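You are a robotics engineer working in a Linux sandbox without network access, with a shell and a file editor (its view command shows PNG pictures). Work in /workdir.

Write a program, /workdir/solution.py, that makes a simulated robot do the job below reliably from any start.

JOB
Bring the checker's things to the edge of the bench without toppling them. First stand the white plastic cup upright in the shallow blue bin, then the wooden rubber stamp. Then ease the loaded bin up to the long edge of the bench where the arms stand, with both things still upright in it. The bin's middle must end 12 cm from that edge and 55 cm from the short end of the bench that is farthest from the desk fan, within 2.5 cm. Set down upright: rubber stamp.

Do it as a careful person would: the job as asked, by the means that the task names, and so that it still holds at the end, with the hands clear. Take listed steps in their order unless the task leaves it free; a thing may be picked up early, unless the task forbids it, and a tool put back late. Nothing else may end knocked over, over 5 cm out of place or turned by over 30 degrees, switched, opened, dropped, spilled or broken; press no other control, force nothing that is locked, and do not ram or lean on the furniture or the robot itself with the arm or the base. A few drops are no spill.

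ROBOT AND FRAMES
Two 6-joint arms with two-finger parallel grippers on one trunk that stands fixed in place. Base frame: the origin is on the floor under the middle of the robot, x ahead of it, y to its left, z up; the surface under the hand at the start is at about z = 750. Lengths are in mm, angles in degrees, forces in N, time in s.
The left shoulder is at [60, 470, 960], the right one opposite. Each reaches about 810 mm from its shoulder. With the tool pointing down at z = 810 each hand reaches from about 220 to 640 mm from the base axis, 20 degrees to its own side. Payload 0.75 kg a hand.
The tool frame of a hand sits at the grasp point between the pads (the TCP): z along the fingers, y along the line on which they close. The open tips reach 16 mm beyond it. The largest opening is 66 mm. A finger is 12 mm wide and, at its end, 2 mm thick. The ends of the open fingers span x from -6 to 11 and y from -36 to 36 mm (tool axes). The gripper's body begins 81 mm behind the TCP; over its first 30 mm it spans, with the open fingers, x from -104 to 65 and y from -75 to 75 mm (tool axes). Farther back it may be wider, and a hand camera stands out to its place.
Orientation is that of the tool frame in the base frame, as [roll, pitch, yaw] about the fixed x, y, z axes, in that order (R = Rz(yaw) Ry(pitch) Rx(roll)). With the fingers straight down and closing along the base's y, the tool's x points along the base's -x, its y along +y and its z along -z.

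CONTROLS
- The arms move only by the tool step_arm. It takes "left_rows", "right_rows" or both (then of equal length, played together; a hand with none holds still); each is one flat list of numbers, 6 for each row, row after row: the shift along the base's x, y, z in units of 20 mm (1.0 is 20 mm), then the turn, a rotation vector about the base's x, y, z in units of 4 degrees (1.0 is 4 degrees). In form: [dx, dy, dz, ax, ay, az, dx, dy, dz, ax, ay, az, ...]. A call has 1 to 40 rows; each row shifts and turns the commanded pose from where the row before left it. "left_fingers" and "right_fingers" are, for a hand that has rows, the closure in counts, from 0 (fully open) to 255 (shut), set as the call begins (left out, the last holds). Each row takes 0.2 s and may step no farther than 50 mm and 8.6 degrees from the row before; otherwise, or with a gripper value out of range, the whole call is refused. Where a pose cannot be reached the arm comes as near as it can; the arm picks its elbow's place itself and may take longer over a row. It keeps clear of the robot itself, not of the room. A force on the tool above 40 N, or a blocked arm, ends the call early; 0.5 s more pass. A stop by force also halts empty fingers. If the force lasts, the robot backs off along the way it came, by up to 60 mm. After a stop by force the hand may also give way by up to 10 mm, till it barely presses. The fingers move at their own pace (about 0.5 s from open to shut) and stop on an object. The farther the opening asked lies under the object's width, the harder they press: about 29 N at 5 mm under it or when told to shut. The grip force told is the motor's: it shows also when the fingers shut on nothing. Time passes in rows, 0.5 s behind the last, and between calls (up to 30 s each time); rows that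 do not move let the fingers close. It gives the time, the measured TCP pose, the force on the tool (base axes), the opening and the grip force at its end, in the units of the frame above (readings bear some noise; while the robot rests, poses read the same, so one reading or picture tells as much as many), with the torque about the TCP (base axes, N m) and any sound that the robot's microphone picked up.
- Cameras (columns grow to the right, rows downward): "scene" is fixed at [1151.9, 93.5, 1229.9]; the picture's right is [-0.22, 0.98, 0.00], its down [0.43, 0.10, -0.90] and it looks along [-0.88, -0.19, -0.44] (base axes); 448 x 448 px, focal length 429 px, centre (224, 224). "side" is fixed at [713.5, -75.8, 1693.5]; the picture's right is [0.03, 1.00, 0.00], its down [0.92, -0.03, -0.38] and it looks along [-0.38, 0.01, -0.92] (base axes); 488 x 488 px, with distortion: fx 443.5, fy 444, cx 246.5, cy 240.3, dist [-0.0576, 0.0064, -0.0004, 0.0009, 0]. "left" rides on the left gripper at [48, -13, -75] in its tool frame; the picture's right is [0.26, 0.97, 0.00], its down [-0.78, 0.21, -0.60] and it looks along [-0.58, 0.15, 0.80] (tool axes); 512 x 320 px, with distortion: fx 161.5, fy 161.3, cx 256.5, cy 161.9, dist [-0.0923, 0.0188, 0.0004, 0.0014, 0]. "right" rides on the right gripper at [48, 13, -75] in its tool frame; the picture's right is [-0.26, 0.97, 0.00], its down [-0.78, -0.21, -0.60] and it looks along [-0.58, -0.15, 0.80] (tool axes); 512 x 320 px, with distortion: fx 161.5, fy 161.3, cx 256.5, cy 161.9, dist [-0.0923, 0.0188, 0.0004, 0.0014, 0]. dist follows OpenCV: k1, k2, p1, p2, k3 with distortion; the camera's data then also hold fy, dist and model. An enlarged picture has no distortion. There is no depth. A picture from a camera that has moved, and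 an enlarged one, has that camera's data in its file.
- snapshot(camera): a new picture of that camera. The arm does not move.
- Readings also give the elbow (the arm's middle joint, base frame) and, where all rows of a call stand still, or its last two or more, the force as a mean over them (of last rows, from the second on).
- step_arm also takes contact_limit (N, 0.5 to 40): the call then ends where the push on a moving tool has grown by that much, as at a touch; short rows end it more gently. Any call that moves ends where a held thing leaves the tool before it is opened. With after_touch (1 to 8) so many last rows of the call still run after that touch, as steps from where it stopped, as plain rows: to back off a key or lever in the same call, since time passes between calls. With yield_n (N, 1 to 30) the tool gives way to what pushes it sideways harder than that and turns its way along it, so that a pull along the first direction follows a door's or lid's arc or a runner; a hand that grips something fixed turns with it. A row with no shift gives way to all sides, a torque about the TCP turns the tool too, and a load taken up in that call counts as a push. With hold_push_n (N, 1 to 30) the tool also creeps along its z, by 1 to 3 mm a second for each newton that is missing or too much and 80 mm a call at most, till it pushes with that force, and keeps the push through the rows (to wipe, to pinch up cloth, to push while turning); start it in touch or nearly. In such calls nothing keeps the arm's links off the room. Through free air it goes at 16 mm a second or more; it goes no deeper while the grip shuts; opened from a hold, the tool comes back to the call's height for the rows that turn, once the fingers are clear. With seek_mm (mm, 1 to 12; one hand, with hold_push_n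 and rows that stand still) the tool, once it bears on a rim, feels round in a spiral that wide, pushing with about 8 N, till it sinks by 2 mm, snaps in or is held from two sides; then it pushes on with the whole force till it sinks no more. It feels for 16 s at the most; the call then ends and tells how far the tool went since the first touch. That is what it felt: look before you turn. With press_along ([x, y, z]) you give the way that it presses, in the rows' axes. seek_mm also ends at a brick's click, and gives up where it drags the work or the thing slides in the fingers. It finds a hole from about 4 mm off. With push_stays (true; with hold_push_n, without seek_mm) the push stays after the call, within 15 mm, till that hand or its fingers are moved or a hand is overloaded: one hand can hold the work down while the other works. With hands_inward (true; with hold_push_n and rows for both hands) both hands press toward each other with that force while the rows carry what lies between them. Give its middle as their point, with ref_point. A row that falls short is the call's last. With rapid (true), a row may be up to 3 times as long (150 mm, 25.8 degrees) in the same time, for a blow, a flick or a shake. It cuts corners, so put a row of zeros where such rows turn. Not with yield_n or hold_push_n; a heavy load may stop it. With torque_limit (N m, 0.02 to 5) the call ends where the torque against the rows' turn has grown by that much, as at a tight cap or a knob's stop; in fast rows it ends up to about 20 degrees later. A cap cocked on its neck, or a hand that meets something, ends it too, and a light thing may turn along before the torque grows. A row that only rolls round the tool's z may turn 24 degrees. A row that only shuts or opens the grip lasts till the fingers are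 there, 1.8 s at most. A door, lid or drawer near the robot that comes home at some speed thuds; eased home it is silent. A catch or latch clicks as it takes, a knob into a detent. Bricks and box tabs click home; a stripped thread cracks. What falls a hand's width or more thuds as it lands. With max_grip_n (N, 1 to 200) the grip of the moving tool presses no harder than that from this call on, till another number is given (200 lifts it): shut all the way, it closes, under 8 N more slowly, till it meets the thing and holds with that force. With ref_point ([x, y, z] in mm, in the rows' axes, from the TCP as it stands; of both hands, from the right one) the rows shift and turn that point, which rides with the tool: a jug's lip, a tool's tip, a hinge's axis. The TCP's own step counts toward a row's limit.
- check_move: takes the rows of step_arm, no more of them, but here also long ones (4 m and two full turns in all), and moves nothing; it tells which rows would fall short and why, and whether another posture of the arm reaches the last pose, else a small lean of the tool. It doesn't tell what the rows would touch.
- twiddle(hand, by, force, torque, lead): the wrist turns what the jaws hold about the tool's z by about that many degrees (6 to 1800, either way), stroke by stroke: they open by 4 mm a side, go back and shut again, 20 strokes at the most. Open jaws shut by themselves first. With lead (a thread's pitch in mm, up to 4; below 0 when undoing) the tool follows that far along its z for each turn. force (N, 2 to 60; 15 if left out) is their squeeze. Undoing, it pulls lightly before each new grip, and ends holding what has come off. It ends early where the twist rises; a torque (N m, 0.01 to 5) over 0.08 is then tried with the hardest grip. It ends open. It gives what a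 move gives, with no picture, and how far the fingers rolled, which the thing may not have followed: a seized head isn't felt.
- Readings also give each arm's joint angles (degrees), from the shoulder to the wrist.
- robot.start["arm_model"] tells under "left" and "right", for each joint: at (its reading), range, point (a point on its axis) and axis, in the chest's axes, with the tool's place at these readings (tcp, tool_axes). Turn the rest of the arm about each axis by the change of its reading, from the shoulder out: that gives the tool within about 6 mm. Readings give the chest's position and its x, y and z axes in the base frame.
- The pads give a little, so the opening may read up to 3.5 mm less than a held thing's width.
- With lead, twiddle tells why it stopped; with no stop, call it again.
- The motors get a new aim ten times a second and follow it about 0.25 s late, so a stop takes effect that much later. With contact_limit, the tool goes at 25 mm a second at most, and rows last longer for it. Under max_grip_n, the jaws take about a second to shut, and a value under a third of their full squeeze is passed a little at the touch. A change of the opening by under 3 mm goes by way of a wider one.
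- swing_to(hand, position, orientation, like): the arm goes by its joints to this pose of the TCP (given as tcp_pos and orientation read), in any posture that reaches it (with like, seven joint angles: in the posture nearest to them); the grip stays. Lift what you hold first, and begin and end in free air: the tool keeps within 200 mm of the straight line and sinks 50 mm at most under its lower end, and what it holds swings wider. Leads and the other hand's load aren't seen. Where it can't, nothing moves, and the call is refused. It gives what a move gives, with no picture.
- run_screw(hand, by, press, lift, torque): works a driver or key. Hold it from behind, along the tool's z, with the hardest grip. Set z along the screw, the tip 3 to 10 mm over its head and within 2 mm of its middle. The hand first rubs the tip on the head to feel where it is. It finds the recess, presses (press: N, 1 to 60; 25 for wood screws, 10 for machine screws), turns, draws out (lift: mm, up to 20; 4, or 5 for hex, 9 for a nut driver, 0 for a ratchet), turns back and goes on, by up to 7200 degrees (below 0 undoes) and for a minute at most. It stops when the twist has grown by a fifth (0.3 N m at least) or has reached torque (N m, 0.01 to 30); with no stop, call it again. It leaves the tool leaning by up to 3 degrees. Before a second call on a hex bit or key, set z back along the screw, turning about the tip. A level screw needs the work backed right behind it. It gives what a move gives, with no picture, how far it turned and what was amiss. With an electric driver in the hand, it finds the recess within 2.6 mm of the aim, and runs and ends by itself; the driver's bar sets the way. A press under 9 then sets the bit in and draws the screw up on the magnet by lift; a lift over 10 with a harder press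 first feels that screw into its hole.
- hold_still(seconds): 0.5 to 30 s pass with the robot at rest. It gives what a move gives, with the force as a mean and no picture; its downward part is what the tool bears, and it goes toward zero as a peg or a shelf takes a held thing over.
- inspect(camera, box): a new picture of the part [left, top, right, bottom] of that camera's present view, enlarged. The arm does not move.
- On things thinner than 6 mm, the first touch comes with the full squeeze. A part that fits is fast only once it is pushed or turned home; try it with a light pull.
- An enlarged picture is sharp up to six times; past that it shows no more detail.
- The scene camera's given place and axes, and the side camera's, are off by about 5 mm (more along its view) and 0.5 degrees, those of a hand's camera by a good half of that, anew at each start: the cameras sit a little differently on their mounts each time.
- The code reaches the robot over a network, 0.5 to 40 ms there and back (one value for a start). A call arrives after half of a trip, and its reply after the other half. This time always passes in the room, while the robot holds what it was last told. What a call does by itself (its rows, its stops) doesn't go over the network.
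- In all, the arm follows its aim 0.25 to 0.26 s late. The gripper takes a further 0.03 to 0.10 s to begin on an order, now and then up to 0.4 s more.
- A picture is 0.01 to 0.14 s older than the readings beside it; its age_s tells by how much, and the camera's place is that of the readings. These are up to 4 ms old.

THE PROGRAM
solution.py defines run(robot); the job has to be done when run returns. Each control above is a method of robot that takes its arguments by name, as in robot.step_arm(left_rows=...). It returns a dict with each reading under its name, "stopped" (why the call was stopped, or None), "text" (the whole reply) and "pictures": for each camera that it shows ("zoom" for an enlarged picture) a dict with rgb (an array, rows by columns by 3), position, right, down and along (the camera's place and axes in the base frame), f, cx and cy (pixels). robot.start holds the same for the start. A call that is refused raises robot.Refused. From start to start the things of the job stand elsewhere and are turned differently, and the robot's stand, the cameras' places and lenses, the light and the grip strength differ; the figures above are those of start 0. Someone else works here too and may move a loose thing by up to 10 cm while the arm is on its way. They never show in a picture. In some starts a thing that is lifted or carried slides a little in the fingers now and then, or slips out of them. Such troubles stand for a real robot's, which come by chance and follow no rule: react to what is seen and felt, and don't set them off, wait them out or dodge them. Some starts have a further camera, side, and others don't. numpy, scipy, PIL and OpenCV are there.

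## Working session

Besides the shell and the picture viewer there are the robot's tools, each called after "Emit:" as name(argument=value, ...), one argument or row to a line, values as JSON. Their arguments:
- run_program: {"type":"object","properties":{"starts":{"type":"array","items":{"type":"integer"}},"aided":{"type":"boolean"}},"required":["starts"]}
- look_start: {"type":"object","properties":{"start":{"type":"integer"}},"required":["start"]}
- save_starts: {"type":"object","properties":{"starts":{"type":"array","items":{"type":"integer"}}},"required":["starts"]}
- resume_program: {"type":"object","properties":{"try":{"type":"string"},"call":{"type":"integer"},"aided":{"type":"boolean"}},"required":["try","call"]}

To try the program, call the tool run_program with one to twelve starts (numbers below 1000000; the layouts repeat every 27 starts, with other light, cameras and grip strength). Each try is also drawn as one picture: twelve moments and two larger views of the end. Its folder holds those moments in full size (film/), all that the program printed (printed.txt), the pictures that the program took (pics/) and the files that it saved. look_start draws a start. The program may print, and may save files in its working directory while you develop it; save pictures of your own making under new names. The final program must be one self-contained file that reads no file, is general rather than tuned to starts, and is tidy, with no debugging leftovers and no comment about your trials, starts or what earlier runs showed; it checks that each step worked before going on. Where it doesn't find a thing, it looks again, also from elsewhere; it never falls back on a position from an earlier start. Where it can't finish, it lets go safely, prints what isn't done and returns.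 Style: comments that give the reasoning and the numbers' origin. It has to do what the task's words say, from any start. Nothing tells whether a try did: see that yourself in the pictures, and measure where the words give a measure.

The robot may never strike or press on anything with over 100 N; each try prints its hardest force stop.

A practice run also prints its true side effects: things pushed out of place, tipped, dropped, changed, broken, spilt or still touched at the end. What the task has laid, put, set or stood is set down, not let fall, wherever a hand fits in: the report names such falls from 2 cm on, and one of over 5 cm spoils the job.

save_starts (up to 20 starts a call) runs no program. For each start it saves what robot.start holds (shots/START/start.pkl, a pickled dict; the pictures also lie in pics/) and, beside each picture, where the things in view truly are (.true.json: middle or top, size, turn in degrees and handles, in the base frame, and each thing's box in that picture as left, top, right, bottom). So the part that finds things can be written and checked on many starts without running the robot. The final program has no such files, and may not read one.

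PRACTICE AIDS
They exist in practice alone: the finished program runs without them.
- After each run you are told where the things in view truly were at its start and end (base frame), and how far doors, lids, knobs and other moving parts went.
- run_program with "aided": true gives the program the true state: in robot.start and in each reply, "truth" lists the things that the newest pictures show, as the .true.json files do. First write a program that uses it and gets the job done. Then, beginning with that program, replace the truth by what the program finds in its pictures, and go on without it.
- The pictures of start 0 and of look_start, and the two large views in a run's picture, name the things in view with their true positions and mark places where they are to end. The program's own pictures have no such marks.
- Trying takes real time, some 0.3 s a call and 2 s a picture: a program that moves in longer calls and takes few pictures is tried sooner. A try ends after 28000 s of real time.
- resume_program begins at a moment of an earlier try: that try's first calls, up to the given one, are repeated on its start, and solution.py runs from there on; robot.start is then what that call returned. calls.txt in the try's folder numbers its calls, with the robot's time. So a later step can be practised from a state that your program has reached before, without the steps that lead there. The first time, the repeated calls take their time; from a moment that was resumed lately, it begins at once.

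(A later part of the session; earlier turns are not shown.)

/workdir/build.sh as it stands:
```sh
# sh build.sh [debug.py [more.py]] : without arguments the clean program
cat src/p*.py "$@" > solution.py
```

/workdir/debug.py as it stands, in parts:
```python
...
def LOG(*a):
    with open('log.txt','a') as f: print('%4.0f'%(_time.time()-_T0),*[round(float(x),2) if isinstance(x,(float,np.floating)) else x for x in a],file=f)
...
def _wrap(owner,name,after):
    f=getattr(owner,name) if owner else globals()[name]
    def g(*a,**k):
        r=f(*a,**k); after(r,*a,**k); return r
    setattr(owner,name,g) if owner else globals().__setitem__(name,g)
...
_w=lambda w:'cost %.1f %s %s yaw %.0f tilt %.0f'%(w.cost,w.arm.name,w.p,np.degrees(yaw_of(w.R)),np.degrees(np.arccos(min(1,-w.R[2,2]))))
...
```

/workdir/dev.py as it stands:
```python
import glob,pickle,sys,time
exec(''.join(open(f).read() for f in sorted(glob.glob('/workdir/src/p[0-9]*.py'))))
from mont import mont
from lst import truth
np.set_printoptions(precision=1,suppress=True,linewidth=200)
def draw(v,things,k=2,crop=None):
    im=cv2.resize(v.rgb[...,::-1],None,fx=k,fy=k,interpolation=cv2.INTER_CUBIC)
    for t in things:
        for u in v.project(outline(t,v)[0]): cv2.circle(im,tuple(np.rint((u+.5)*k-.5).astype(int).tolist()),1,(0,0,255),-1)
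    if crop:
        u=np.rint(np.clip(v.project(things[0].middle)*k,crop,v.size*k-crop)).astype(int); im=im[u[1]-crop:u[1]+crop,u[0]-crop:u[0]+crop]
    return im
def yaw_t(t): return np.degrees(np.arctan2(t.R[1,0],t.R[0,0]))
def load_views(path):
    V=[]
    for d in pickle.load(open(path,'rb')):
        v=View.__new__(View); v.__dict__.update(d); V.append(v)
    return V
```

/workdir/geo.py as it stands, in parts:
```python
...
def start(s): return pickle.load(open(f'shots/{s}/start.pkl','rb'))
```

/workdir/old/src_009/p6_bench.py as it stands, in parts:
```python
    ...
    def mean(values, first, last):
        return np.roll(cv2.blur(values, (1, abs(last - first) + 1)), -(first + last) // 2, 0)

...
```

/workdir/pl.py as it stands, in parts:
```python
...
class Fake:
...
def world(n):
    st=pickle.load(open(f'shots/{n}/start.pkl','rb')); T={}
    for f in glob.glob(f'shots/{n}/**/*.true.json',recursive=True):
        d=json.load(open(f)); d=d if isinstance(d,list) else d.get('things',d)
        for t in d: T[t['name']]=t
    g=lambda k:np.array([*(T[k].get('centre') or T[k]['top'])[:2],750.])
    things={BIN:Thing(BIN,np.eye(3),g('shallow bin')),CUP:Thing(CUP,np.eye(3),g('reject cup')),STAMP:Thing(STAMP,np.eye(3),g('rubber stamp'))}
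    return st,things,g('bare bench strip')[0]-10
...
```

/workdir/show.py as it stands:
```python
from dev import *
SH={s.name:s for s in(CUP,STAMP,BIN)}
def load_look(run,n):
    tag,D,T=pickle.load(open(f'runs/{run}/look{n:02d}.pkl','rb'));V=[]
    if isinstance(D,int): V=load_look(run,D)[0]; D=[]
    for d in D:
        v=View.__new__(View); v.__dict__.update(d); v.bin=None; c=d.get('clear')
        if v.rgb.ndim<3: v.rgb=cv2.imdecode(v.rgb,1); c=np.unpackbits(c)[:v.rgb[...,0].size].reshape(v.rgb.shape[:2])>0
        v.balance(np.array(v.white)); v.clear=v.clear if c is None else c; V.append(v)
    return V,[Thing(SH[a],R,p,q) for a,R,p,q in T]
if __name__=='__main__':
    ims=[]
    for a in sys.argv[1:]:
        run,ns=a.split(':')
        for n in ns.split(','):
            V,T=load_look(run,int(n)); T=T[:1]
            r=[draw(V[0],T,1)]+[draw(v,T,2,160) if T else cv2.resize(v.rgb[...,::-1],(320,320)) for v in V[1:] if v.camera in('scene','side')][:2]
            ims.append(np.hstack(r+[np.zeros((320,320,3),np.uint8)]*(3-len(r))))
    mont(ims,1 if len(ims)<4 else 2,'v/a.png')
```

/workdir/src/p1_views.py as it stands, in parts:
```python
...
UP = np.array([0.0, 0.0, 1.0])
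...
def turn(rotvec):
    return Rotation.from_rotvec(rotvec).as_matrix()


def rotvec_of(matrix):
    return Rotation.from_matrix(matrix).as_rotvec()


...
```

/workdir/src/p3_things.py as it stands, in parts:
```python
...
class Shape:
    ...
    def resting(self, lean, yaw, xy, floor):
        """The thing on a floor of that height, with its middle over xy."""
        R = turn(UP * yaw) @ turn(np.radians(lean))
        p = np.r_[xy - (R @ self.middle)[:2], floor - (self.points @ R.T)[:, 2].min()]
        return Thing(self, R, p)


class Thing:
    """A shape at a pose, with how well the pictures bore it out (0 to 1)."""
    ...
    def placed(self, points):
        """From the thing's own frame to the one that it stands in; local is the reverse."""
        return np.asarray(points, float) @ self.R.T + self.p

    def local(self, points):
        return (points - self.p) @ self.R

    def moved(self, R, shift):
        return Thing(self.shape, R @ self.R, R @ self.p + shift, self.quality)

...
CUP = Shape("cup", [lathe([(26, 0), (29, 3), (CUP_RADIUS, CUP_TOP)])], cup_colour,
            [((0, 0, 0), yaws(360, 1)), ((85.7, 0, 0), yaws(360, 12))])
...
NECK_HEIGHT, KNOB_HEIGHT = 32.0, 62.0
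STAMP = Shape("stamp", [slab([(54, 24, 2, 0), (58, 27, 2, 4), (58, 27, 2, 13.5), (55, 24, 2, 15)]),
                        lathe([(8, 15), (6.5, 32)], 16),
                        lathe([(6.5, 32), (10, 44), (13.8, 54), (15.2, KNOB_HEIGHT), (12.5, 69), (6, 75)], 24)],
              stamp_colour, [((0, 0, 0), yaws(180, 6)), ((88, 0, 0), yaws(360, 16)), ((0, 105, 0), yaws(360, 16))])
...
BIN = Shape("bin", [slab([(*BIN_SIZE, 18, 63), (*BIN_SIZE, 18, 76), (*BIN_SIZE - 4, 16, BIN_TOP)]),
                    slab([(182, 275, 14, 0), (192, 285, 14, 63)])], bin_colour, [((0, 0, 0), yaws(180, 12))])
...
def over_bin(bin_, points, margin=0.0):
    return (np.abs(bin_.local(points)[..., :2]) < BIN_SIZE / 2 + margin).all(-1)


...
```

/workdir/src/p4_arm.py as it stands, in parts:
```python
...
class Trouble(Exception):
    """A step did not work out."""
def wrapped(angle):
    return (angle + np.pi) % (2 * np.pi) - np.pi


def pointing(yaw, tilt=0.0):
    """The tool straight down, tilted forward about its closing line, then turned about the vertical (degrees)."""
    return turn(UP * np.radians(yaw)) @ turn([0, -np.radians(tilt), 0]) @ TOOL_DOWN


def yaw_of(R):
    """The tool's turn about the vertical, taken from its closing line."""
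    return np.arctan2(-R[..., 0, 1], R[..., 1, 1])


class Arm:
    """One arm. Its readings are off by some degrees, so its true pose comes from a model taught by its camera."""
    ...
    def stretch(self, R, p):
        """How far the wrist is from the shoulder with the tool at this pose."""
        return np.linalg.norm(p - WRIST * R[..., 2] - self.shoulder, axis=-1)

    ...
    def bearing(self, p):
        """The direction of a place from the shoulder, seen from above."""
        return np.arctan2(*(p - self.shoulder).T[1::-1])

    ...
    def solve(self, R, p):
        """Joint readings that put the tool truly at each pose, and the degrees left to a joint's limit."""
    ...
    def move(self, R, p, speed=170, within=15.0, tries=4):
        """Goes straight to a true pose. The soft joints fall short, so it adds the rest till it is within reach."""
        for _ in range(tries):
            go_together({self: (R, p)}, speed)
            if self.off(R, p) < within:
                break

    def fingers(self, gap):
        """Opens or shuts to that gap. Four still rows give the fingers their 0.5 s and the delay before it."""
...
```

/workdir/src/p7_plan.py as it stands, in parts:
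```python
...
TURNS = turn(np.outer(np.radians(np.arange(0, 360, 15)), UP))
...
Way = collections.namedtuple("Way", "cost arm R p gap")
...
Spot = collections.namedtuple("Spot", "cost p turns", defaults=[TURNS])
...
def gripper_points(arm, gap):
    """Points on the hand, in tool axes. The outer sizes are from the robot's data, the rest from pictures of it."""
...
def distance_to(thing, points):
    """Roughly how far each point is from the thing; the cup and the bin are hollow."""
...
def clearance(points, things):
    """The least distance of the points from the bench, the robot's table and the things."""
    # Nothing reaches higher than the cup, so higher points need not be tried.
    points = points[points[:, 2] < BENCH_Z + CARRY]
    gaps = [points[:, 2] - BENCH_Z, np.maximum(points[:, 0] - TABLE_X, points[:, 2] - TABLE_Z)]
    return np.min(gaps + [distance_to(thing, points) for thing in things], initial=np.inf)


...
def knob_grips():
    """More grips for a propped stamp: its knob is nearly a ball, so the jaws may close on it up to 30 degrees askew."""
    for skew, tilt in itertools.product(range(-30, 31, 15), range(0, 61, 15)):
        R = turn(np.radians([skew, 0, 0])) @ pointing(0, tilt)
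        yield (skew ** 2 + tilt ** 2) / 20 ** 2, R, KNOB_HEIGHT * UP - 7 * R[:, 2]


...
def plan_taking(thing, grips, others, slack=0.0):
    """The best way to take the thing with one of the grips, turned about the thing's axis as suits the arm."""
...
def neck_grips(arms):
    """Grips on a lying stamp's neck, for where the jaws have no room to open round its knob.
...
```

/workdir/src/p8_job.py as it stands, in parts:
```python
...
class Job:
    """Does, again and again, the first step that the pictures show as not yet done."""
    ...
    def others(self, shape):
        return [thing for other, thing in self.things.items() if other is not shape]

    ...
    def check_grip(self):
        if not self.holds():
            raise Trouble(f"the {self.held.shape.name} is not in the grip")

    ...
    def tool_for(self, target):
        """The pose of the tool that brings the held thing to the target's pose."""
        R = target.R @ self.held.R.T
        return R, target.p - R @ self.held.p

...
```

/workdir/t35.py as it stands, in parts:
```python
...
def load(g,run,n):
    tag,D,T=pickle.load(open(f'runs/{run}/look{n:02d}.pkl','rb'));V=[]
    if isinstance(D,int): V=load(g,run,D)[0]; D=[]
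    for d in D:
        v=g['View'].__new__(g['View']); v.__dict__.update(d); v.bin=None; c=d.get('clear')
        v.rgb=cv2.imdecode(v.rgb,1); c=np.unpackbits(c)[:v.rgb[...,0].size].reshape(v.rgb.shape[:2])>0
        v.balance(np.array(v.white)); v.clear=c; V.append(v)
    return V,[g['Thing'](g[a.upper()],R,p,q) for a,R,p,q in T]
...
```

```bash
cd /workdir; cat > t56.py <<'E'

_lo=Job.locate
def _l(j,shape,views,anywhere=False):
    if shape is STAMP and STAMP not in j.things and BIN in j.things: j.things[STAMP]=Thing(STAMP,np.eye(3),j.things[BIN].p+100*UP); j.trouble='seeded'
    return _lo(j,shape,views,anywhere)
Job.locate=_l
_wrap(None,'knob_grips',lambda r:print('KNOB',end='; '))
_wrap(None,'plan_laying_clear',lambda r,*a:(LOG('laying way',r[0] and _w(r[0]),r[0] and r[0].gap),print('LAY',r[0] and r[0].gap,end='; ')))
_wrap(Job,'look_over',lambda r,j:print('seen tilt %.0f q %.2f'%(j.things[STAMP].tilt,j.things[STAMP].quality),end='; '))
_ji=Job.__init__
def _i(j,robot):
    s0=_pickle.load(open('/workdir/shots/0/start.pkl','rb'))
    robot.start.setdefault('arm_model',s0['arm_model'])
    robot.start['pictures']={k:None for k in ('scene','side','left','right')}
    _ji(j,robot)
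    for a in j.arms: a.fingers(66)
Job.__init__=_i
E
sh build.sh debug.py t56.py; cat t27.py | head -30; grep -n "" runs/048_start20/calls.txt | awk '{print $1,$2,$4}' | sed -n 150,200p | cut -d: -f2| tr '\n' ';'
```

```text
from show import *
import re,multiprocessing as mp
cv2.setNumThreads(1)
def one(d):
    run=d[5:]; out=[]; arm=None; prevhand=False
    for l in open(d+'/log.txt'):
        if re.search(r'\d (way|slide) cost',l): arm='take'
        m=re.search(r'look (\d+) (ok|hand) (\w+)',l)
        if not m: continue
        n=int(m[1]); kind=None
        if m[2]=='ok' and arm=='take': kind='take '+m[3]; arm=None
        elif m[2]=='ok' and m[3]=='bin' and prevhand: kind='carry '+prevhand
        prevhand=m[2]=='hand' and m[3]
        if not kind: continue
        V,T=load_look(run,n); j=Job.__new__(Job); j.things={t.shape:t for t in T}
        for s in (BIN,):
            if kind.endswith(s.name) or kind[0]=='c': continue
            last=j.things[s]; t0=time.time(); ok=j.locate(s,V); new=j.things[s]
            out.append((run,n,kind,s.name,ok,round(np.linalg.norm(new.middle-last.middle),1),round(new.quality,2),int(np.linalg.norm((V[0].C-last.middle)[:2])),bool(over_bin(j.things[BIN],last.middle)),len(V),round(time.time()-t0,1)))
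            pass
    return out
if __name__=='__main__':
    ds=[d for p in sys.argv[1:] for d in sorted(glob.glob(f'runs/{p}_*'))]
    R=sum(mp.Pool(4).map(one,ds,1),[]); pickle.dump(R,open('t26.pkl','wb'))
    import collections
    G=collections.defaultdict(list)
    for r in R: G[r[2],r[3],r[8]].append(r)
    for k,g in sorted(G.items()):
        d=[r[5] for r in g if r[4]]
        print(k,len(g),'seen',len(d),'moved pct',np.percentile(d or [0],[50,90,100]),'s',np.mean([r[-1] for r in g]).round(1))
150 163.1 snapshot;151 163.3 snapshot;152 163.4 snapshot;153 164.1 snapshot;154 164.4 snapshot;155 164.5 snapshot;156 167.1 step_arm;157 168.2 step_arm;158 168.2 snapshot;159 168.5 snapshot;160 168.6 snapshot;161 171.8 step_arm;162 171.9 snapshot;163 172.1 snapshot;164 172.2 snapshot;165 174.4 step_arm;166 176.4 step_arm;167 178.3 step_arm;168 178.4 snapshot;169 178.6 snapshot;170 178.7 snapshot;171 181.4 step_arm;172 181.4 snapshot;173 181.6 snapshot;174 181.7 snapshot;175 185.5 step_arm;176 187.1 step_arm;177 187.1 snapshot;178 187.3 snapshot;179 187.3 snapshot;180 190.0 step_arm;181 191.6 step_arm;182 193.1 step_arm;183 194.4 step_arm;184 196.2 step_arm;185 198.5 step_arm;186 200.7 step_arm;187 204.4 step_arm;188 204.5 snapshot;189 204.7 snapshot;190 204.9 snapshot;191 204.9 snapshot;192 208.2 step_arm;193 208.3 snapshot;194 208.4 snapshot;195 208.6 snapshot;196 208.7 snapshot;197 213.4 step_arm;198 213.4 snapshot;199 213.7 snapshot;200 213.8 snapshot;
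```

Emit:
resume_program(
  try="048_start14",
  call=127,
  aided=true,
)

```text
start 14: the program ran to its end; ended at 297 s after 107 calls; force stops 0; side effects: stamp was dropped, not set down; rubber stamp was let fall 10 cm into its place; picture: runs/054_start14/film.png
truly, at the start (base frame, mm): reject cup middle [321.0, -305.0, 800.0], turned 92.0 degrees; shallow blue bin top [556.0, 31.0, 754.0], turned 180.0 degrees; rubber stamp middle [367.0, 360.0, 788.0], turned -47.0 degrees; shallow bin middle [556.0, 31.0, 789.0], turned 180.0 degrees; bare bench strip top [320.0, 0.0, 750.0], turned 90.0 degrees; dial middle [505.0, 350.0, 798.0], turned to 0.0 degrees (shut 0.0, open 355.0); clockwork timer middle [505.0, 350.0, 767.0], turned -110.0 degrees; batch card middle [520.0, 490.0, 751.0], turned 94.0 degrees; plastic flower middle [723.0, 420.0, 752.0], turned 153.0 degrees; nozzle cap middle [585.0, -265.0, 838.0], turned 65.0 degrees; sponge middle [675.0, 550.0, 766.0]; ink pad middle [545.0, 635.0, 758.0], turned 90.0 degrees; plastic flower middle [766.0, 390.0, 752.0], turned 12.0 degrees; fresh glue bottle middle [585.0, -265.0, 798.0], turned 65.0 degrees; plastic flower middle [786.0, 397.0, 752.0], turned -35.0 degrees; plain toy head middle [808.0, 255.0, 779.0], turned -61.0 degrees
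truly, at the end (base frame, mm): reject cup middle [298.0, 139.0, 804.0], turned 131.0 degrees; shallow blue bin top [313.0, 229.0, 754.0], turned -178.0 degrees; rubber stamp middle [279.0, 328.0, 792.0], turned -37.0 degrees; shallow bin middle [313.0, 229.0, 789.0], turned -178.0 degrees; bare bench strip top [320.0, 0.0, 750.0], turned 90.0 degrees; bench scale tare button middle [529.0, -545.0, 769.0], slid to -0.0 (shut 0.0, open 2.0); desk fan vanes middle [611.0, -777.0, 1015.0], turned to 0.0 degrees (shut 0.0, open 180.0); batch card middle [520.0, 490.0, 751.0], turned 94.0 degrees; dial middle [505.0, 350.0, 798.0], turned to 0.0 degrees (shut 0.0, open 355.0); ink pad middle [545.0, 635.0, 758.0], turned 90.0 degrees; clockwork timer middle [505.0, 350.0, 767.0], turned -110.0 degrees; desk fan middle [593.0, -814.0, 949.0], turned 155.0 degrees; bench scale middle [615.0, -490.0, 759.0], turned -90.0 degrees; desk fan speed dial middle [623.0, -751.0, 797.0], turned to 0.0 degrees (shut 0.0, open 120.0)
truly, parts that move: dial turns from 0 (shut) to 355 (open) degrees: 0 at the start, 0 to 0 on the way, 0 at the end; bench scale tare button slides from 0 (shut) to 2 (open) mm: -0 at the start, -0 to -0 on the way, -0 at the end; desk fan vanes turns from 0 (shut) to 180 (open) degrees: 0 at the start, 0 to 0 on the way, 0 at the end; desk fan speed dial turns from 0 (shut) to 120 (open) degrees: 0 at the start, 0 to 0 on the way, 0 at the end
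seen tilt 0 q 0.78; seen tilt 0 q 0.79; Done: cup and stamp stand in the bin at its place.
goal [315.  227.4] bin [312.  230.4]
```

```bash
cd /workdir; cat > t55.py <<'E'

# ---- test: the stamp is pushed over against a wall of the bin, once ----
_sd=Job.set_down; _done=[]
def _s(j,target):
    b=j.things[BIN]; arm=j.grip.arm
    _sd(j,target)
    if target.shape is STAMP and over_bin(b,target.p) and not _done:
        _done.append(1); s=j.things[STAMP]; opts=[]
        for sg in (1,-1):
            n=sg*s.R[:,1]; d=next(k for k in range(400) if distance_to(b,(s.p+55*UP+k*n)[None])[0]<1 or distance_to(j.things[CUP],(s.p+55*UP+k*n)[None])[0]<2)
            opts.append((d,n))
        d,n=min(opts,key=lambda o:o[0]); print('WALL',d,end='; ')
        p=s.p+(62+10)*UP-32*n
        yaw=np.degrees(np.arctan2(n[1],n[0]))+90
        for y in (yaw,yaw+180):
            for t in (0,15,-15,30,-30):
                R=pointing(y,t)
                if arm.solve([R,R],[p,p+90*UP])[1].min()>6 and abs(wrapped(yaw_of(R)-arm.bearing(p)))<2.6 and arm.stretch(R,p+90*UP)<597:
                    arm.fingers(0); arm.move(R,p+90*UP,within=4); arm.move(R,p,60,within=3); arm.move(R,p+40*n,30,tries=1); arm.move(R,p+20*n+90*UP,60,tries=1)
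                    raise Trouble('test')
Job.set_down=_s
_fb=free_in_bin
def free_in_bin(bin_,others,along=range(-88,89,22)):
    S=_fb(bin_,others,along)
    if len(along)>1 and not _done: S=[Spot(s.cost,s.p,TURNS[[4,5,6,7,8,16,17,18,19,20]]) for s in S if s.p[0]<bin_.p[0]-30]
    return S
_wrap(None,'knob_grips',lambda r:print('KNOB',end='; '))
_wrap(None,'plan_laying_clear',lambda r,*a:(LOG('laying way',r[0] and _w(r[0]),r[0] and r[0].gap),print('LAY',r[0] and r[0].gap,end='; ')))
_wrap(Job,'look_over',lambda r,j:print('seen tilt %.0f q %.2f'%(j.things[STAMP].tilt,j.things[STAMP].quality),end='; '))
E
sh build.sh debug.py t55.py; python3 -c "import solution"
```

```text
(no output)
```

Emit:
run_program(
  starts=[14,6,10,13],
  aided=true,
)

```text
start 14: the program ran to its end; ended at 231 s after 202 calls; force stops 0; side effects: none; picture: runs/055_start14/film.png
truly, at the start (base frame, mm): reject cup middle [321.0, -305.0, 800.0], turned 92.0 degrees; shallow blue bin top [556.0, 31.0, 754.0], turned 180.0 degrees; rubber stamp middle [367.0, 360.0, 788.0], turned -47.0 degrees; shallow bin middle [556.0, 31.0, 789.0], turned 180.0 degrees; bare bench strip top [320.0, 0.0, 750.0], turned 90.0 degrees; dial middle [505.0, 350.0, 798.0], turned to 0.0 degrees (shut 0.0, open 355.0); clockwork timer middle [505.0, 350.0, 767.0], turned -110.0 degrees; batch card middle [520.0, 490.0, 751.0], turned 94.0 degrees; plastic flower middle [723.0, 420.0, 752.0], turned 153.0 degrees; nozzle cap middle [585.0, -265.0, 838.0], turned 65.0 degrees; sponge middle [675.0, 550.0, 766.0]; ink pad middle [545.0, 635.0, 758.0], turned 90.0 degrees; plastic flower middle [766.0, 390.0, 752.0], turned 12.0 degrees; fresh glue bottle middle [585.0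, -265.0, 798.0], turned 65.0 degrees; plastic flower middle [786.0, 397.0, 752.0], turned -35.0 degrees; plain toy head middle [808.0, 255.0, 779.0], turned -61.0 degrees
truly, at the end (base frame, mm): reject cup middle [301.0, 138.0, 804.0], turned 128.0 degrees; shallow blue bin top [315.0, 228.0, 754.0], turned -177.0 degrees; rubber stamp middle [269.0, 317.0, 792.0], turned -119.0 degrees; shallow bin middle [315.0, 228.0, 789.0], turned -177.0 degrees; bare bench strip top [320.0, 0.0, 750.0], turned 90.0 degrees; bench scale tare button middle [529.0, -545.0, 769.0], slid to -0.0 (shut 0.0, open 2.0); batch card middle [520.0, 490.0, 751.0], turned 94.0 degrees; dial middle [505.0, 350.0, 798.0], turned to 0.0 degrees (shut 0.0, open 355.0); ink pad middle [545.0, 635.0, 758.0], turned 90.0 degrees; clockwork timer middle [505.0, 350.0, 767.0], turned -110.0 degrees; desk fan middle [593.0, -814.0, 949.0], turned 155.0 degrees; bench scale middle [615.0, -490.0, 759.0], turned -90.0 degrees; desk fan speed dial middle [623.0, -751.0, 797.0], turned to 0.0 degrees (shut 0.0, open 120.0)
truly, parts that move: dial turns from 0 (shut) to 355 (open) degrees: 0 at the start, 0 to 0 on the way, 0 at the end; bench scale tare button slides from 0 (shut) to 2 (open) mm: -0 at the start, -0 to -0 on the way, -0 at the end; desk fan vanes turns from 0 (shut) to 180 (open) degrees: 0 at the start, 0 to 0 on the way, 0 at the end; desk fan speed dial turns from 0 (shut) to 120 (open) degrees: 0 at the start, 0 to 0 on the way, 0 at the end
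WALL 58; seen tilt 2 q 0.73; seen tilt 0 q 0.73; Done: cup and stamp stand in the bin at its place.
goal [315.  227.4] bin [315.4 229.3]

start 6: the program ran to its end; ended at 292 s after 250 calls; force stops 0; side effects: none; picture: runs/055_start6/film.png
truly, at the start (base frame, mm): reject cup middle [295.0, -202.0, 800.0], turned 145.0 degrees; shallow blue bin top [534.0, 8.0, 754.0], turned 180.0 degrees; rubber stamp middle [306.0, 191.0, 788.0], turned -140.0 degrees; shallow bin middle [534.0, 8.0, 789.0], turned 180.0 degrees; bare bench strip top [370.0, -50.0, 750.0], turned 90.0 degrees; dial middle [555.0, 300.0, 798.0], turned to 0.0 degrees (shut 0.0, open 355.0); clockwork timer middle [555.0, 300.0, 767.0], turned -110.0 degrees; batch card middle [570.0, 440.0, 751.0], turned 94.0 degrees; nozzle cap middle [635.0, -315.0, 838.0], turned 65.0 degrees; fresh glue bottle middle [635.0, -315.0, 798.0], turned 65.0 degrees
truly, at the end (base frame, mm): reject cup middle [341.0, 89.0, 804.0], turned 149.0 degrees; shallow blue bin top [356.0, 179.0, 754.0], turned -179.0 degrees; rubber stamp middle [300.0, 247.0, 792.0], turned -108.0 degrees; shallow bin middle [356.0, 179.0, 789.0], turned -179.0 degrees; bare bench strip top [370.0, -50.0, 750.0], turned 90.0 degrees; batch card middle [570.0, 440.0, 751.0], turned 94.0 degrees; ink pad middle [595.0, 585.0, 758.0], turned 90.0 degrees; dial middle [555.0, 300.0, 798.0], turned to 0.0 degrees (shut 0.0, open 355.0)
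truly, parts that move: dial turns from 0 (shut) to 355 (open) degrees: 0 at the start, 0 to 0 on the way, 0 at the end; bench scale tare button slides from 0 (shut) to 2 (open) mm: -0 at the start, -0 to -0 on the way, -0 at the end; desk fan vanes turns from 0 (shut) to 180 (open) degrees: 0 at the start, 0 to 0 on the way, 0 at the end
WALL 48; Looking again: test
seen tilt 1 q 0.75; Looking again: the hand does not get down to the bin
seen tilt 1 q 0.74; seen tilt 1 q 0.71; seen tilt 0 q 0.70; Done: cup and stamp stand in the bin at its place.
goal [359.2 177.1] bin [356.8 178.9]

start 10: the program ran to its end; ended at 250 s after 219 calls; force stops 0; side effects: none; picture: runs/055_start10/film.png
truly, at the start (base frame, mm): reject cup middle [296.0, -191.0, 800.0], turned 1.0 degrees; shallow blue bin top [509.0, -31.0, 754.0], turned -180.0 degrees; rubber stamp middle [366.0, 191.0, 788.0], turned 119.0 degrees; shallow bin middle [509.0, -31.0, 789.0], turned -180.0 degrees; bare bench strip top [370.0, -50.0, 750.0], turned 90.0 degrees; nozzle cap middle [635.0, -315.0, 838.0], turned 65.0 degrees; dial middle [555.0, 300.0, 798.0], turned to 0.0 degrees (shut 0.0, open 355.0); fresh glue bottle middle [635.0, -315.0, 798.0], turned 65.0 degrees; clockwork timer middle [555.0, 300.0, 767.0], turned -110.0 degrees; nozzle cap middle [700.0, -370.0, 838.0], turned 115.0 degrees; fresh glue bottle middle [700.0, -370.0, 798.0], turned 115.0 degrees
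truly, at the end (base frame, mm): reject cup middle [401.0, 94.0, 804.0], turned 17.0 degrees; shallow blue bin top [359.0, 183.0, 754.0], turned -180.0 degrees; rubber stamp middle [319.0, 252.0, 792.0], turned 58.0 degrees; shallow bin middle [359.0, 183.0, 789.0], turned -180.0 degrees; bare bench strip top [370.0, -50.0, 750.0], turned 90.0 degrees; bench scale tare button middle [579.0, -595.0, 769.0], slid to -0.0 (shut 0.0, open 2.0); batch card middle [570.0, 440.0, 751.0], turned 94.0 degrees; ink pad middle [595.0, 585.0, 758.0], turned 90.0 degrees; dial middle [555.0, 300.0, 798.0], turned to 0.0 degrees (shut 0.0, open 355.0)
truly, parts that move: dial turns from 0 (shut) to 355 (open) degrees: 0 at the start, 0 to 0 on the way, 0 at the end; bench scale tare button slides from 0 (shut) to 2 (open) mm: -0 at the start, -0 to -0 on the way, -0 at the end; desk fan vanes turns from 0 (shut) to 180 (open) degrees: 0 at the start, 0 to 0 on the way, 0 at the end
WALL 58; seen tilt 0 q 0.76; seen tilt 0 q 0.78; Done: cup and stamp stand in the bin at its place.
goal [362.9 176.2] bin [362.8 182.7]

start 13: the program ran to its end; ended at 225 s after 193 calls; force stops 0; side effects: none; picture: runs/055_start13/film.png
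truly, at the start (base frame, mm): reject cup middle [405.0, -208.0, 800.0], turned -96.0 degrees; shallow blue bin top [554.0, 32.0, 754.0], turned 180.0 degrees; rubber stamp middle [416.0, 374.0, 788.0], turned 44.0 degrees; shallow bin middle [554.0, 32.0, 789.0], turned 180.0 degrees; bare bench strip top [320.0, -50.0, 750.0], turned 90.0 degrees; dial middle [505.0, 300.0, 798.0], turned to 0.0 degrees (shut 0.0, open 355.0); clockwork timer middle [505.0, 300.0, 767.0], turned -110.0 degrees; batch card middle [520.0, 440.0, 751.0], turned 94.0 degrees; nozzle cap middle [585.0, -315.0, 838.0], turned 65.0 degrees; fresh glue bottle middle [585.0, -315.0, 798.0], turned 65.0 degrees; plastic flower middle [723.0, 370.0, 752.0], turned 153.0 degrees; sponge middle [675.0, 500.0, 766.0]; ink pad middle [545.0, 585.0, 758.0], turned 90.0 degrees; plastic flower middle [766.0, 340.0, 752.0], turned 12.0 degrees; plastic flower middle [786.0, 347.0, 752.0], turned -35.0 degrees; plain toy head middle [808.0, 205.0, 779.0], turned -61.0 degrees
truly, at the end (base frame, mm): reject cup middle [299.0, 86.0, 804.0], turned -62.0 degrees; shallow blue bin top [313.0, 177.0, 754.0], turned -178.0 degrees; rubber stamp middle [270.0, 241.0, 792.0], turned 63.0 degrees; shallow bin middle [313.0, 177.0, 789.0], turned -178.0 degrees; bare bench strip top [320.0, -50.0, 750.0], turned 90.0 degrees; bench scale tare button middle [529.0, -595.0, 769.0], slid to -0.0 (shut 0.0, open 2.0); batch card middle [520.0, 440.0, 751.0], turned 94.0 degrees; ink pad middle [545.0, 585.0, 758.0], turned 90.0 degrees; desk fan vanes middle [611.0, -827.0, 1015.0], turned to 0.0 degrees (shut 0.0, open 180.0); dial middle [505.0, 300.0, 798.0], turned to 0.0 degrees (shut 0.0, open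 355.0); bench scale middle [615.0, -540.0, 759.0], turned -90.0 degrees; nozzle cap middle [585.0, -315.0, 838.0], turned 65.0 degrees; clockwork timer middle [505.0, 300.0, 767.0], turned -110.0 degrees; nozzle cap middle [650.0, -370.0, 838.0], turned 115.0 degrees
truly, parts that move: dial turns from 0 (shut) to 355 (open) degrees: 0 at the start, 0 to 0 on the way, 0 at the end; bench scale tare button slides from 0 (shut) to 2 (open) mm: -0 at the start, -0 to -0 on the way, -0 at the end; desk fan vanes turns from 0 (shut) to 180 (open) degrees: 0 at the start, 0 to 0 on the way, 0 at the end
WALL 56; seen tilt 0 q 0.73; seen tilt 0 q 0.77; Done: cup and stamp stand in the bin at its place.
goal [316.7 173.9] bin [317.2 175.9]
```

```bash
cd /workdir; grep -v " reg \|edge\|fan" runs/055_start6/log.txt | grep -B9 "not get down" | cut -c1-130
cat > t55.py <<'E'

# ---- test: the stamp is let go leaning against a wall of the bin, once ----
_sd=Job.set_down; _done=[]
_go=grips_on
def grips_on(shape,lying=False):
    if shape is STAMP and not _done:
        R=pointing(0,40); yield 0,R,(KNOB_HEIGHT-3)*UP-4*R[:,2]
    else: yield from _go(shape,lying)
def _s(j,target):
    b=j.things[BIN]
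    if target.shape is STAMP and over_bin(b,target.p) and not _done:
        _done.append(1); arm=j.grip.arm
        rng=np.random.default_rng(int(abs(j.room.robot.start['left_tcp_pos'][0])*10))
        end=-np.sign(b.local(j.things[CUP].p)[1]); opts=[]
        for k in range(1500):
            wall=rng.integers(3); n=np.array([[1,0,0],[-1,0,0],[0,end,0]][wall])@b.R.T
            d=turn(UP*rng.uniform(-.6,.6))@n
            h=j.held.R[2]*[1,1,0]; a0=np.arctan2(h[1],h[0])
            R0=turn(np.radians(rng.uniform(35,50))*np.cross(UP,d))@turn(UP*(np.arctan2(d[1],d[0])-a0+rng.uniform(-.5,.5)))
            s=STAMP.resting(np.degrees(rotvec_of(R0)),0,b.placed([rng.uniform(-45,45)*(wall==2),end*rng.uniform(10,95)*(wall<2),0])[:2],754.5)
            while distance_to(b,s.placed(STAMP.points[STAMP.points[:,2]>30])).min()>4: s=s.moved(np.eye(3),n*1.)
            if distance_to(b,s.placed(STAMP.points)).min()<0.2: continue
            R,p=j.tool_for(s)
            if arm.stretch(R,p)<590 and arm.stretch(R,p+100*UP)<597 and abs(wrapped(yaw_of(R)-arm.bearing(p)))<2.6 and clearance(gripper_points(arm,40)@R.T+p,j.others(STAMP))>0 and arm.solve([R,R],[p,p+100*UP])[1].min()>6:
                print('PROP',round(s.tilt),b.local(s.middle),end='; ')
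                arm.move(R,p+100*UP,100); arm.move(R,p+15*UP,60,within=3); arm.move(R,p,30,within=2,tries=2)
                arm.fingers(44); arm.move(R,p+110*UP,60,tries=1); arm.fingers(0); j.check_grip()
        print('NO PROP',end='; ')
    _sd(j,target)
Job.set_down=_s
_wrap(None,'knob_grips',lambda r:print('KNOB',end='; '))
_wrap(None,'plan_laying_clear',lambda r,*a:(LOG('laying way',r[0] and _w(r[0]),r[0] and r[0].gap),print('LAY',r[0] and r[0].gap,end='; ')))
_wrap(Job,'look_over',lambda r,j:print('seen tilt %.0f q %.2f'%(j.things[STAMP].tilt,j.things[STAMP].quality),end='; '))
E
sh build.sh debug.py t55.py; python3 -c "import solution"
```

```text
 213 look 37 ok cup [515.2 -81.  754. ] tilt 0.0 yaw 5.5 q 0.90;
 213 look 38 ok stamp [477.8  76.7 754. ] tilt 1.2 yaw 69.4 q 0.71;
 215  move left [435.5   5.5 872. ] [ 0.6 -1.1 -0.4] [-0.3 -0.2  0.1]
 217 look 39 ok bin [533.4   6.1 750. ] tilt 0.0 yaw 0.1 q 0.68;
 219  move left [435.4   5.3 816. ] [ 0.  -1.1  0.5] [-0.   0.2 -0.1]
 221 look 40 ok bin [533.9   8.5 750. ] tilt 0.0 yaw 0.5 q 0.68;
 224  move left [436.    7.7 816. ] [-0.9  2.2 -7.7] [0.7 0.2 0.2]
 225  move left [435.1   9.9 864.3] [ 0.9 -1.5 -3.9] [ 0.2  0.3 -0.2]
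 226  move left [435.1   9.9 900. ] [ 2.1 -1.3  0. ] [-0.  -0.1  0.3]
 226 TROUBLE the hand does not get down to the bin
```

Emit:
run_program(
  starts=[14,6,10,13],
  aided=true,
)

```text
start 14: the program ran to its end; ended at 263 s after 204 calls; force stops 0; side effects: none; picture: runs/056_start14/film.png
truly, at the start (base frame, mm): reject cup middle [321.0, -305.0, 800.0], turned 92.0 degrees; shallow blue bin top [556.0, 31.0, 754.0], turned 180.0 degrees; rubber stamp middle [367.0, 360.0, 788.0], turned -47.0 degrees; shallow bin middle [556.0, 31.0, 789.0], turned 180.0 degrees; bare bench strip top [320.0, 0.0, 750.0], turned 90.0 degrees; dial middle [505.0, 350.0, 798.0], turned to 0.0 degrees (shut 0.0, open 355.0); clockwork timer middle [505.0, 350.0, 767.0], turned -110.0 degrees; batch card middle [520.0, 490.0, 751.0], turned 94.0 degrees; plastic flower middle [723.0, 420.0, 752.0], turned 153.0 degrees; nozzle cap middle [585.0, -265.0, 838.0], turned 65.0 degrees; sponge middle [675.0, 550.0, 766.0]; ink pad middle [545.0, 635.0, 758.0], turned 90.0 degrees; plastic flower middle [766.0, 390.0, 752.0], turned 12.0 degrees; fresh glue bottle middle [585.0, -265.0, 798.0], turned 65.0 degrees; plastic flower middle [786.0, 397.0, 752.0], turned -35.0 degrees; plain toy head middle [808.0, 255.0, 779.0], turned -61.0 degrees
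truly, at the end (base frame, mm): reject cup middle [300.0, 136.0, 804.0], turned 131.0 degrees; shallow blue bin top [315.0, 227.0, 754.0], turned -178.0 degrees; rubber stamp middle [258.0, 261.0, 792.0], turned 58.0 degrees; shallow bin middle [315.0, 227.0, 789.0], turned -178.0 degrees; bare bench strip top [320.0, 0.0, 750.0], turned 90.0 degrees; bench scale tare button middle [529.0, -545.0, 769.0], slid to -0.0 (shut 0.0, open 2.0); batch card middle [520.0, 490.0, 751.0], turned 94.0 degrees; dial middle [505.0, 350.0, 798.0], turned to 0.0 degrees (shut 0.0, open 355.0); ink pad middle [545.0, 635.0, 758.0], turned 90.0 degrees; clockwork timer middle [505.0, 350.0, 767.0], turned -110.0 degrees; desk fan middle [593.0, -814.0, 949.0], turned 155.0 degrees; bench scale middle [615.0, -490.0, 759.0], turned -90.0 degrees; desk fan speed dial middle [623.0, -751.0, 797.0], turned to 0.0 degrees (shut 0.0, open 120.0)
truly, parts that move: dial turns from 0 (shut) to 355 (open) degrees: 0 at the start, 0 to 0 on the way, 0 at the end; bench scale tare button slides from 0 (shut) to 2 (open) mm: -0 at the start, -0 to -0 on the way, -0 at the end; desk fan vanes turns from 0 (shut) to 180 (open) degrees: 0 at the start, 0 to 0 on the way, 0 at the end; desk fan speed dial turns from 0 (shut) to 120 (open) degrees: 0 at the start, 0 to 0 on the way, 0 at the end
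PROP 40 [-59.   53.1  50.3]; Looking again: the stamp is not in the grip
seen tilt 0 q 0.70; seen tilt 0 q 0.70; seen tilt 0 q 0.75; Done: cup and stamp stand in the bin at its place.
goal [315.2 227.4] bin [315.7 227.7]

start 6: the program ran to its end; ended at 260 s after 208 calls; force stops 0; side effects: none; picture: runs/056_start6/film.png
truly, at the start (base frame, mm): reject cup middle [295.0, -202.0, 800.0], turned 145.0 degrees; shallow blue bin top [534.0, 8.0, 754.0], turned 180.0 degrees; rubber stamp middle [306.0, 191.0, 788.0], turned -140.0 degrees; shallow bin middle [534.0, 8.0, 789.0], turned 180.0 degrees; bare bench strip top [370.0, -50.0, 750.0], turned 90.0 degrees; dial middle [555.0, 300.0, 798.0], turned to 0.0 degrees (shut 0.0, open 355.0); clockwork timer middle [555.0, 300.0, 767.0], turned -110.0 degrees; batch card middle [570.0, 440.0, 751.0], turned 94.0 degrees; nozzle cap middle [635.0, -315.0, 838.0], turned 65.0 degrees; fresh glue bottle middle [635.0, -315.0, 798.0], turned 65.0 degrees
truly, at the end (base frame, mm): reject cup middle [343.0, 88.0, 804.0], turned 170.0 degrees; shallow blue bin top [358.0, 179.0, 754.0], turned -179.0 degrees; rubber stamp middle [317.0, 252.0, 792.0], turned 110.0 degrees; shallow bin middle [358.0, 179.0, 789.0], turned -179.0 degrees; bare bench strip top [370.0, -50.0, 750.0], turned 90.0 degrees; batch card middle [570.0, 440.0, 751.0], turned 94.0 degrees; ink pad middle [595.0, 585.0, 758.0], turned 90.0 degrees; dial middle [555.0, 300.0, 798.0], turned to 0.0 degrees (shut 0.0, open 355.0)
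truly, parts that move: dial turns from 0 (shut) to 355 (open) degrees: 0 at the start, 0 to 0 on the way, 0 at the end; bench scale tare button slides from 0 (shut) to 2 (open) mm: -0 at the start, -0 to -0 on the way, -0 at the end; desk fan vanes turns from 0 (shut) to 180 (open) degrees: 0 at the start, 0 to 0 on the way, 0 at the end
PROP 37 [-59.   85.6  51.2]; Looking again: the stamp is not in the grip
seen tilt 0 q 0.72; seen tilt 0 q 0.74; seen tilt 0 q 0.76; Done: cup and stamp stand in the bin at its place.
goal [359.5 176.5] bin [358.6 178.9]

start 10: the program ran to its end; ended at 400 s after 438 calls; force stops 1, the hardest at 40 N; side effects: none; picture: runs/056_start10/film.png
truly, at the start (base frame, mm): reject cup middle [296.0, -191.0, 800.0], turned 1.0 degrees; shallow blue bin top [509.0, -31.0, 754.0], turned -180.0 degrees; rubber stamp middle [366.0, 191.0, 788.0], turned 119.0 degrees; shallow bin middle [509.0, -31.0, 789.0], turned -180.0 degrees; bare bench strip top [370.0, -50.0, 750.0], turned 90.0 degrees; nozzle cap middle [635.0, -315.0, 838.0], turned 65.0 degrees; dial middle [555.0, 300.0, 798.0], turned to 0.0 degrees (shut 0.0, open 355.0); fresh glue bottle middle [635.0, -315.0, 798.0], turned 65.0 degrees; clockwork timer middle [555.0, 300.0, 767.0], turned -110.0 degrees; nozzle cap middle [700.0, -370.0, 838.0], turned 115.0 degrees; fresh glue bottle middle [700.0, -370.0, 798.0], turned 115.0 degrees
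truly, at the end (base frame, mm): reject cup middle [322.0, 90.0, 804.0], turned -19.0 degrees; shallow blue bin top [357.0, 179.0, 754.0], turned -180.0 degrees; rubber stamp middle [337.0, 269.0, 792.0], turned 29.0 degrees; shallow bin middle [357.0, 179.0, 789.0], turned -180.0 degrees; bare bench strip top [370.0, -50.0, 750.0], turned 90.0 degrees; bench scale tare button middle [579.0, -595.0, 769.0], slid to -0.0 (shut 0.0, open 2.0); batch card middle [570.0, 440.0, 751.0], turned 94.0 degrees; ink pad middle [595.0, 585.0, 758.0], turned 90.0 degrees; dial middle [555.0, 300.0, 798.0], turned to 0.0 degrees (shut 0.0, open 355.0)
truly, parts that move: dial turns from 0 (shut) to 355 (open) degrees: 0 at the start, 0 to 0 on the way, 0 at the end; bench scale tare button slides from 0 (shut) to 2 (open) mm: -0 at the start, -0 to -0 on the way, -0 at the end; desk fan vanes turns from 0 (shut) to 180 (open) degrees: 0 at the start, 0 to 0 on the way, 0 at the end
PROP 37 [-35.9 107.   46.3]; Looking again: the stamp is not in the grip
seen tilt 32 q 0.73; KNOB; Looking again: no hand can bring the stamp to the bin
seen tilt 32 q 0.71; KNOB; Looking again: no hand can bring the stamp to the bin
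seen tilt 32 q 0.71; KNOB; Looking again: no hand can bring the stamp to the bin
seen tilt 32 q 0.69; KNOB; Looking again: no hand can bring the stamp to the bin
seen tilt 32 q 0.71; KNOB; Looking again: no hand can bring the stamp to the bin
seen tilt 32 q 0.73; KNOB; Looking again: no hand can bring the stamp to the bin
seen tilt 32 q 0.69; KNOB; seen tilt 0 q 0.81; seen tilt 0 q 0.80; Done: cup and stamp stand in the bin at its place.
goal [363.  176.2] bin [360.9 179.9]

start 13: the program ran to its end; ended at 254 s after 207 calls; force stops 0; side effects: none; picture: runs/056_start13/film.png
truly, at the start (base frame, mm): reject cup middle [405.0, -208.0, 800.0], turned -96.0 degrees; shallow blue bin top [554.0, 32.0, 754.0], turned 180.0 degrees; rubber stamp middle [416.0, 374.0, 788.0], turned 44.0 degrees; shallow bin middle [554.0, 32.0, 789.0], turned 180.0 degrees; bare bench strip top [320.0, -50.0, 750.0], turned 90.0 degrees; dial middle [505.0, 300.0, 798.0], turned to 0.0 degrees (shut 0.0, open 355.0); clockwork timer middle [505.0, 300.0, 767.0], turned -110.0 degrees; batch card middle [520.0, 440.0, 751.0], turned 94.0 degrees; nozzle cap middle [585.0, -315.0, 838.0], turned 65.0 degrees; fresh glue bottle middle [585.0, -315.0, 798.0], turned 65.0 degrees; plastic flower middle [723.0, 370.0, 752.0], turned 153.0 degrees; sponge middle [675.0, 500.0, 766.0]; ink pad middle [545.0, 585.0, 758.0], turned 90.0 degrees; plastic flower middle [766.0, 340.0, 752.0], turned 12.0 degrees; plastic flower middle [786.0, 347.0, 752.0], turned -35.0 degrees; plain toy head middle [808.0, 205.0, 779.0], turned -61.0 degrees
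truly, at the end (base frame, mm): reject cup middle [297.0, 87.0, 804.0], turned -50.0 degrees; shallow blue bin top [312.0, 178.0, 754.0], turned -178.0 degrees; rubber stamp middle [299.0, 256.0, 792.0], turned 109.0 degrees; shallow bin middle [312.0, 178.0, 789.0], turned -178.0 degrees; bare bench strip top [320.0, -50.0, 750.0], turned 90.0 degrees; bench scale tare button middle [529.0, -595.0, 769.0], slid to -0.0 (shut 0.0, open 2.0); batch card middle [520.0, 440.0, 751.0], turned 94.0 degrees; ink pad middle [545.0, 585.0, 758.0], turned 90.0 degrees; desk fan vanes middle [611.0, -827.0, 1015.0], turned to 0.0 degrees (shut 0.0, open 180.0); dial middle [505.0, 300.0, 798.0], turned to 0.0 degrees (shut 0.0, open 355.0); bench scale middle [615.0, -540.0, 759.0], turned -90.0 degrees; nozzle cap middle [585.0, -315.0, 838.0], turned 65.0 degrees; clockwork timer middle [505.0, 300.0, 767.0], turned -110.0 degrees; nozzle cap middle [650.0, -370.0, 838.0], turned 115.0 degrees
truly, parts that move: dial turns from 0 (shut) to 355 (open) degrees: 0 at the start, 0 to 0 on the way, 0 at the end; bench scale tare button slides from 0 (shut) to 2 (open) mm: -0 at the start, -0 to -0 on the way, -0 at the end; desk fan vanes turns from 0 (shut) to 180 (open) degrees: 0 at the start, 0 to 0 on the way, 0 at the end
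PROP 36 [-21.4 106.   50.9]; Looking again: the stamp is not in the grip
seen tilt 0 q 0.67; seen tilt 0 q 0.81; seen tilt 0 q 0.78; Done: cup and stamp stand in the bin at its place.
goal [316.7 174.4] bin [315.4 176.7]
```

```bash
cd /workdir; grep -v " reg \|edge\|fan" runs/056_start10/log.txt | grep -n "TROUBLE\|STOPPED\|way cost\|take \|lift " | cut -c1-120 | tail -18;  grep -v " reg \|edge\|fan" runs/056_start10/log.txt | grep -B6 -A3 STOPPED | cut -c1-130; grep "look.*stamp.*tilt 3" runs/056_start10/log.txt | head -3
```

```text
54: 160 take True 28.2 32.7
61: 169 lift True
68: 184 STOPPED stopped in row 1 (left hand): the force on the tool passed its limit at 40 N (the readings are from afte
73: 200 TROUBLE the stamp is not in the grip
85: 241 TROUBLE no hand can bring the stamp to the bin
89: 251 TROUBLE no hand can bring the stamp to the bin
93: 261 TROUBLE no hand can bring the stamp to the bin
97: 270 TROUBLE no hand can bring the stamp to the bin
101: 279 TROUBLE no hand can bring the stamp to the bin
105: 288 TROUBLE no hand can bring the stamp to the bin
109: 297 way cost 14.4 left [465.   89.7 817.9] yaw 86 tilt 4 RELAY
119: 320 take True 28.1 33.0
126: 331 lift True
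142: 358 way cost 1.6 left [351.9 209.2 791.8] yaw -40 tilt 20 
151: 377 take True 23.3 33.0
158: 386 lift True
184: 429 take True 12.6 32.6
204: 468 take True 12.7 32.9
 173  move left [527.1  19.5 936.9] [4.1 0.3 1. ] [-0.2 -0.2 -0. ]
 175 look 29 hand stamp [535.5  15.4 875.1] tilt 0.4 yaw 75.2 q 0.69;
 175   held [37.6  0.3 50.8] [-38.2  -0.  -42.7] gap 28.2 slid 2.34 low 874.69
 175 look 30 ok bin [512.9 -31.1 750. ] tilt 0.0 yaw -0.2 q 0.71;
 175 look 31 ok bin [512.9 -31.  750. ] tilt 0.0 yaw -0.2 q 0.71;
 176 look 32 ok cup [ 475.3 -119.   754. ] tilt 0.0 yaw 0.8 q 0.92;
 184 STOPPED stopped in row 1 (left hand): the force on the tool passed its limit at 40 N (the readings are from after the stop); 
 185  move left [471.3  85.2 920. ] [ -0.7   0.  -12.5] [ 1.2  1.1 -0.1]
 190  move left [471.3  85.2 835. ] [ 0.7  1.  -0.5] [0.3 0.  0.3]
 194  move left [471.3  85.2 820. ] [ 0.2 -0.4 -0.5] [-0.  -0.1 -0.3]
 212 look 35 MISS stamp stamp [485.9  58.4 853.3] tilt 35.1 yaw -136.7 q 0.69;
 219 look 38 MISS stamp stamp [485.9  58.4 853.3] tilt 35.1 yaw -136.7 q 0.69;
 233 look 41 ok stamp [480.8  60.8 758.4] tilt 32.1 yaw -152.9 q 0.73;
```

```bash
cd /workdir; cat > t57.py <<'E'
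from pl import *
from show import load_look
def scene(seed):
    rng=np.random.default_rng(seed); k=seed%27; st,things,lane=world(k); b=things[BIN]
    cup=things[CUP]=Thing(CUP,np.eye(3),b.placed([rng.uniform(-40,40),-88,4]))
    while True:
        wall=rng.integers(3); n=np.array([[1,0,0],[-1,0,0],[0,1,0]][wall])*1.
        s=STAMP.resting((rng.uniform(32,58),0,0),np.arctan2(n[1],n[0])+np.pi/2+rng.uniform(-.9,.9),b.placed([rng.uniform(-55,55)*(wall==2),rng.uniform(10,105)*(wall<2),0])[:2],754.5)
        for _ in range(200):
            if distance_to(b,s.placed(STAMP.points[STAMP.points[:,2]>30])).min()<0.5: break
            s=s.moved(np.eye(3),n*1.)
        if distance_to(b,s.placed(STAMP.points[STAMP.points[:,2]<30])).min()>0.2: break
    things[STAMP]=s
    return st,things,lane
def one(seed):
    st,things,lane=scene(seed); s=things[STAMP]; others=[things[BIN],things[CUP]]
    arms=[Arm(Fake(st),k,dict(st)) for k in('left','right')]
    out=[]
    for gap,sl,deep in ((52,-3,7),(44,-3,7),(44,-5,7),(44,-5,10)):
        G=[Way(c,a,R,KNOB_HEIGHT*UP-deep*R[:,2],gap) for a in arms for c,R,p in knob_grips()]
        out.append(int(plan_taking(s,G,others,sl) is not None))
    G=[Way(c,a,R,p,g) for a in arms for c,R,p in grips_on(STAMP) for g in (52,)]
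    out.append(int(plan_taking(s,G,others) is not None))
    out.append(int(plan_taking(s,list(neck_grips(arms)),others,-3) is not None))
    return out
if __name__=='__main__':
    t=time.time(); A=np.array(mp.Pool(2).map(one,range(54),1)); print(A.mean(0)*100,(A[:,2]|A[:,5]).mean(),time.time()-t)
E
python3 t57.py
```

```text
[20.4 24.1 37.  46.3  0.  27.8] 0.5 12.695836782455444
```

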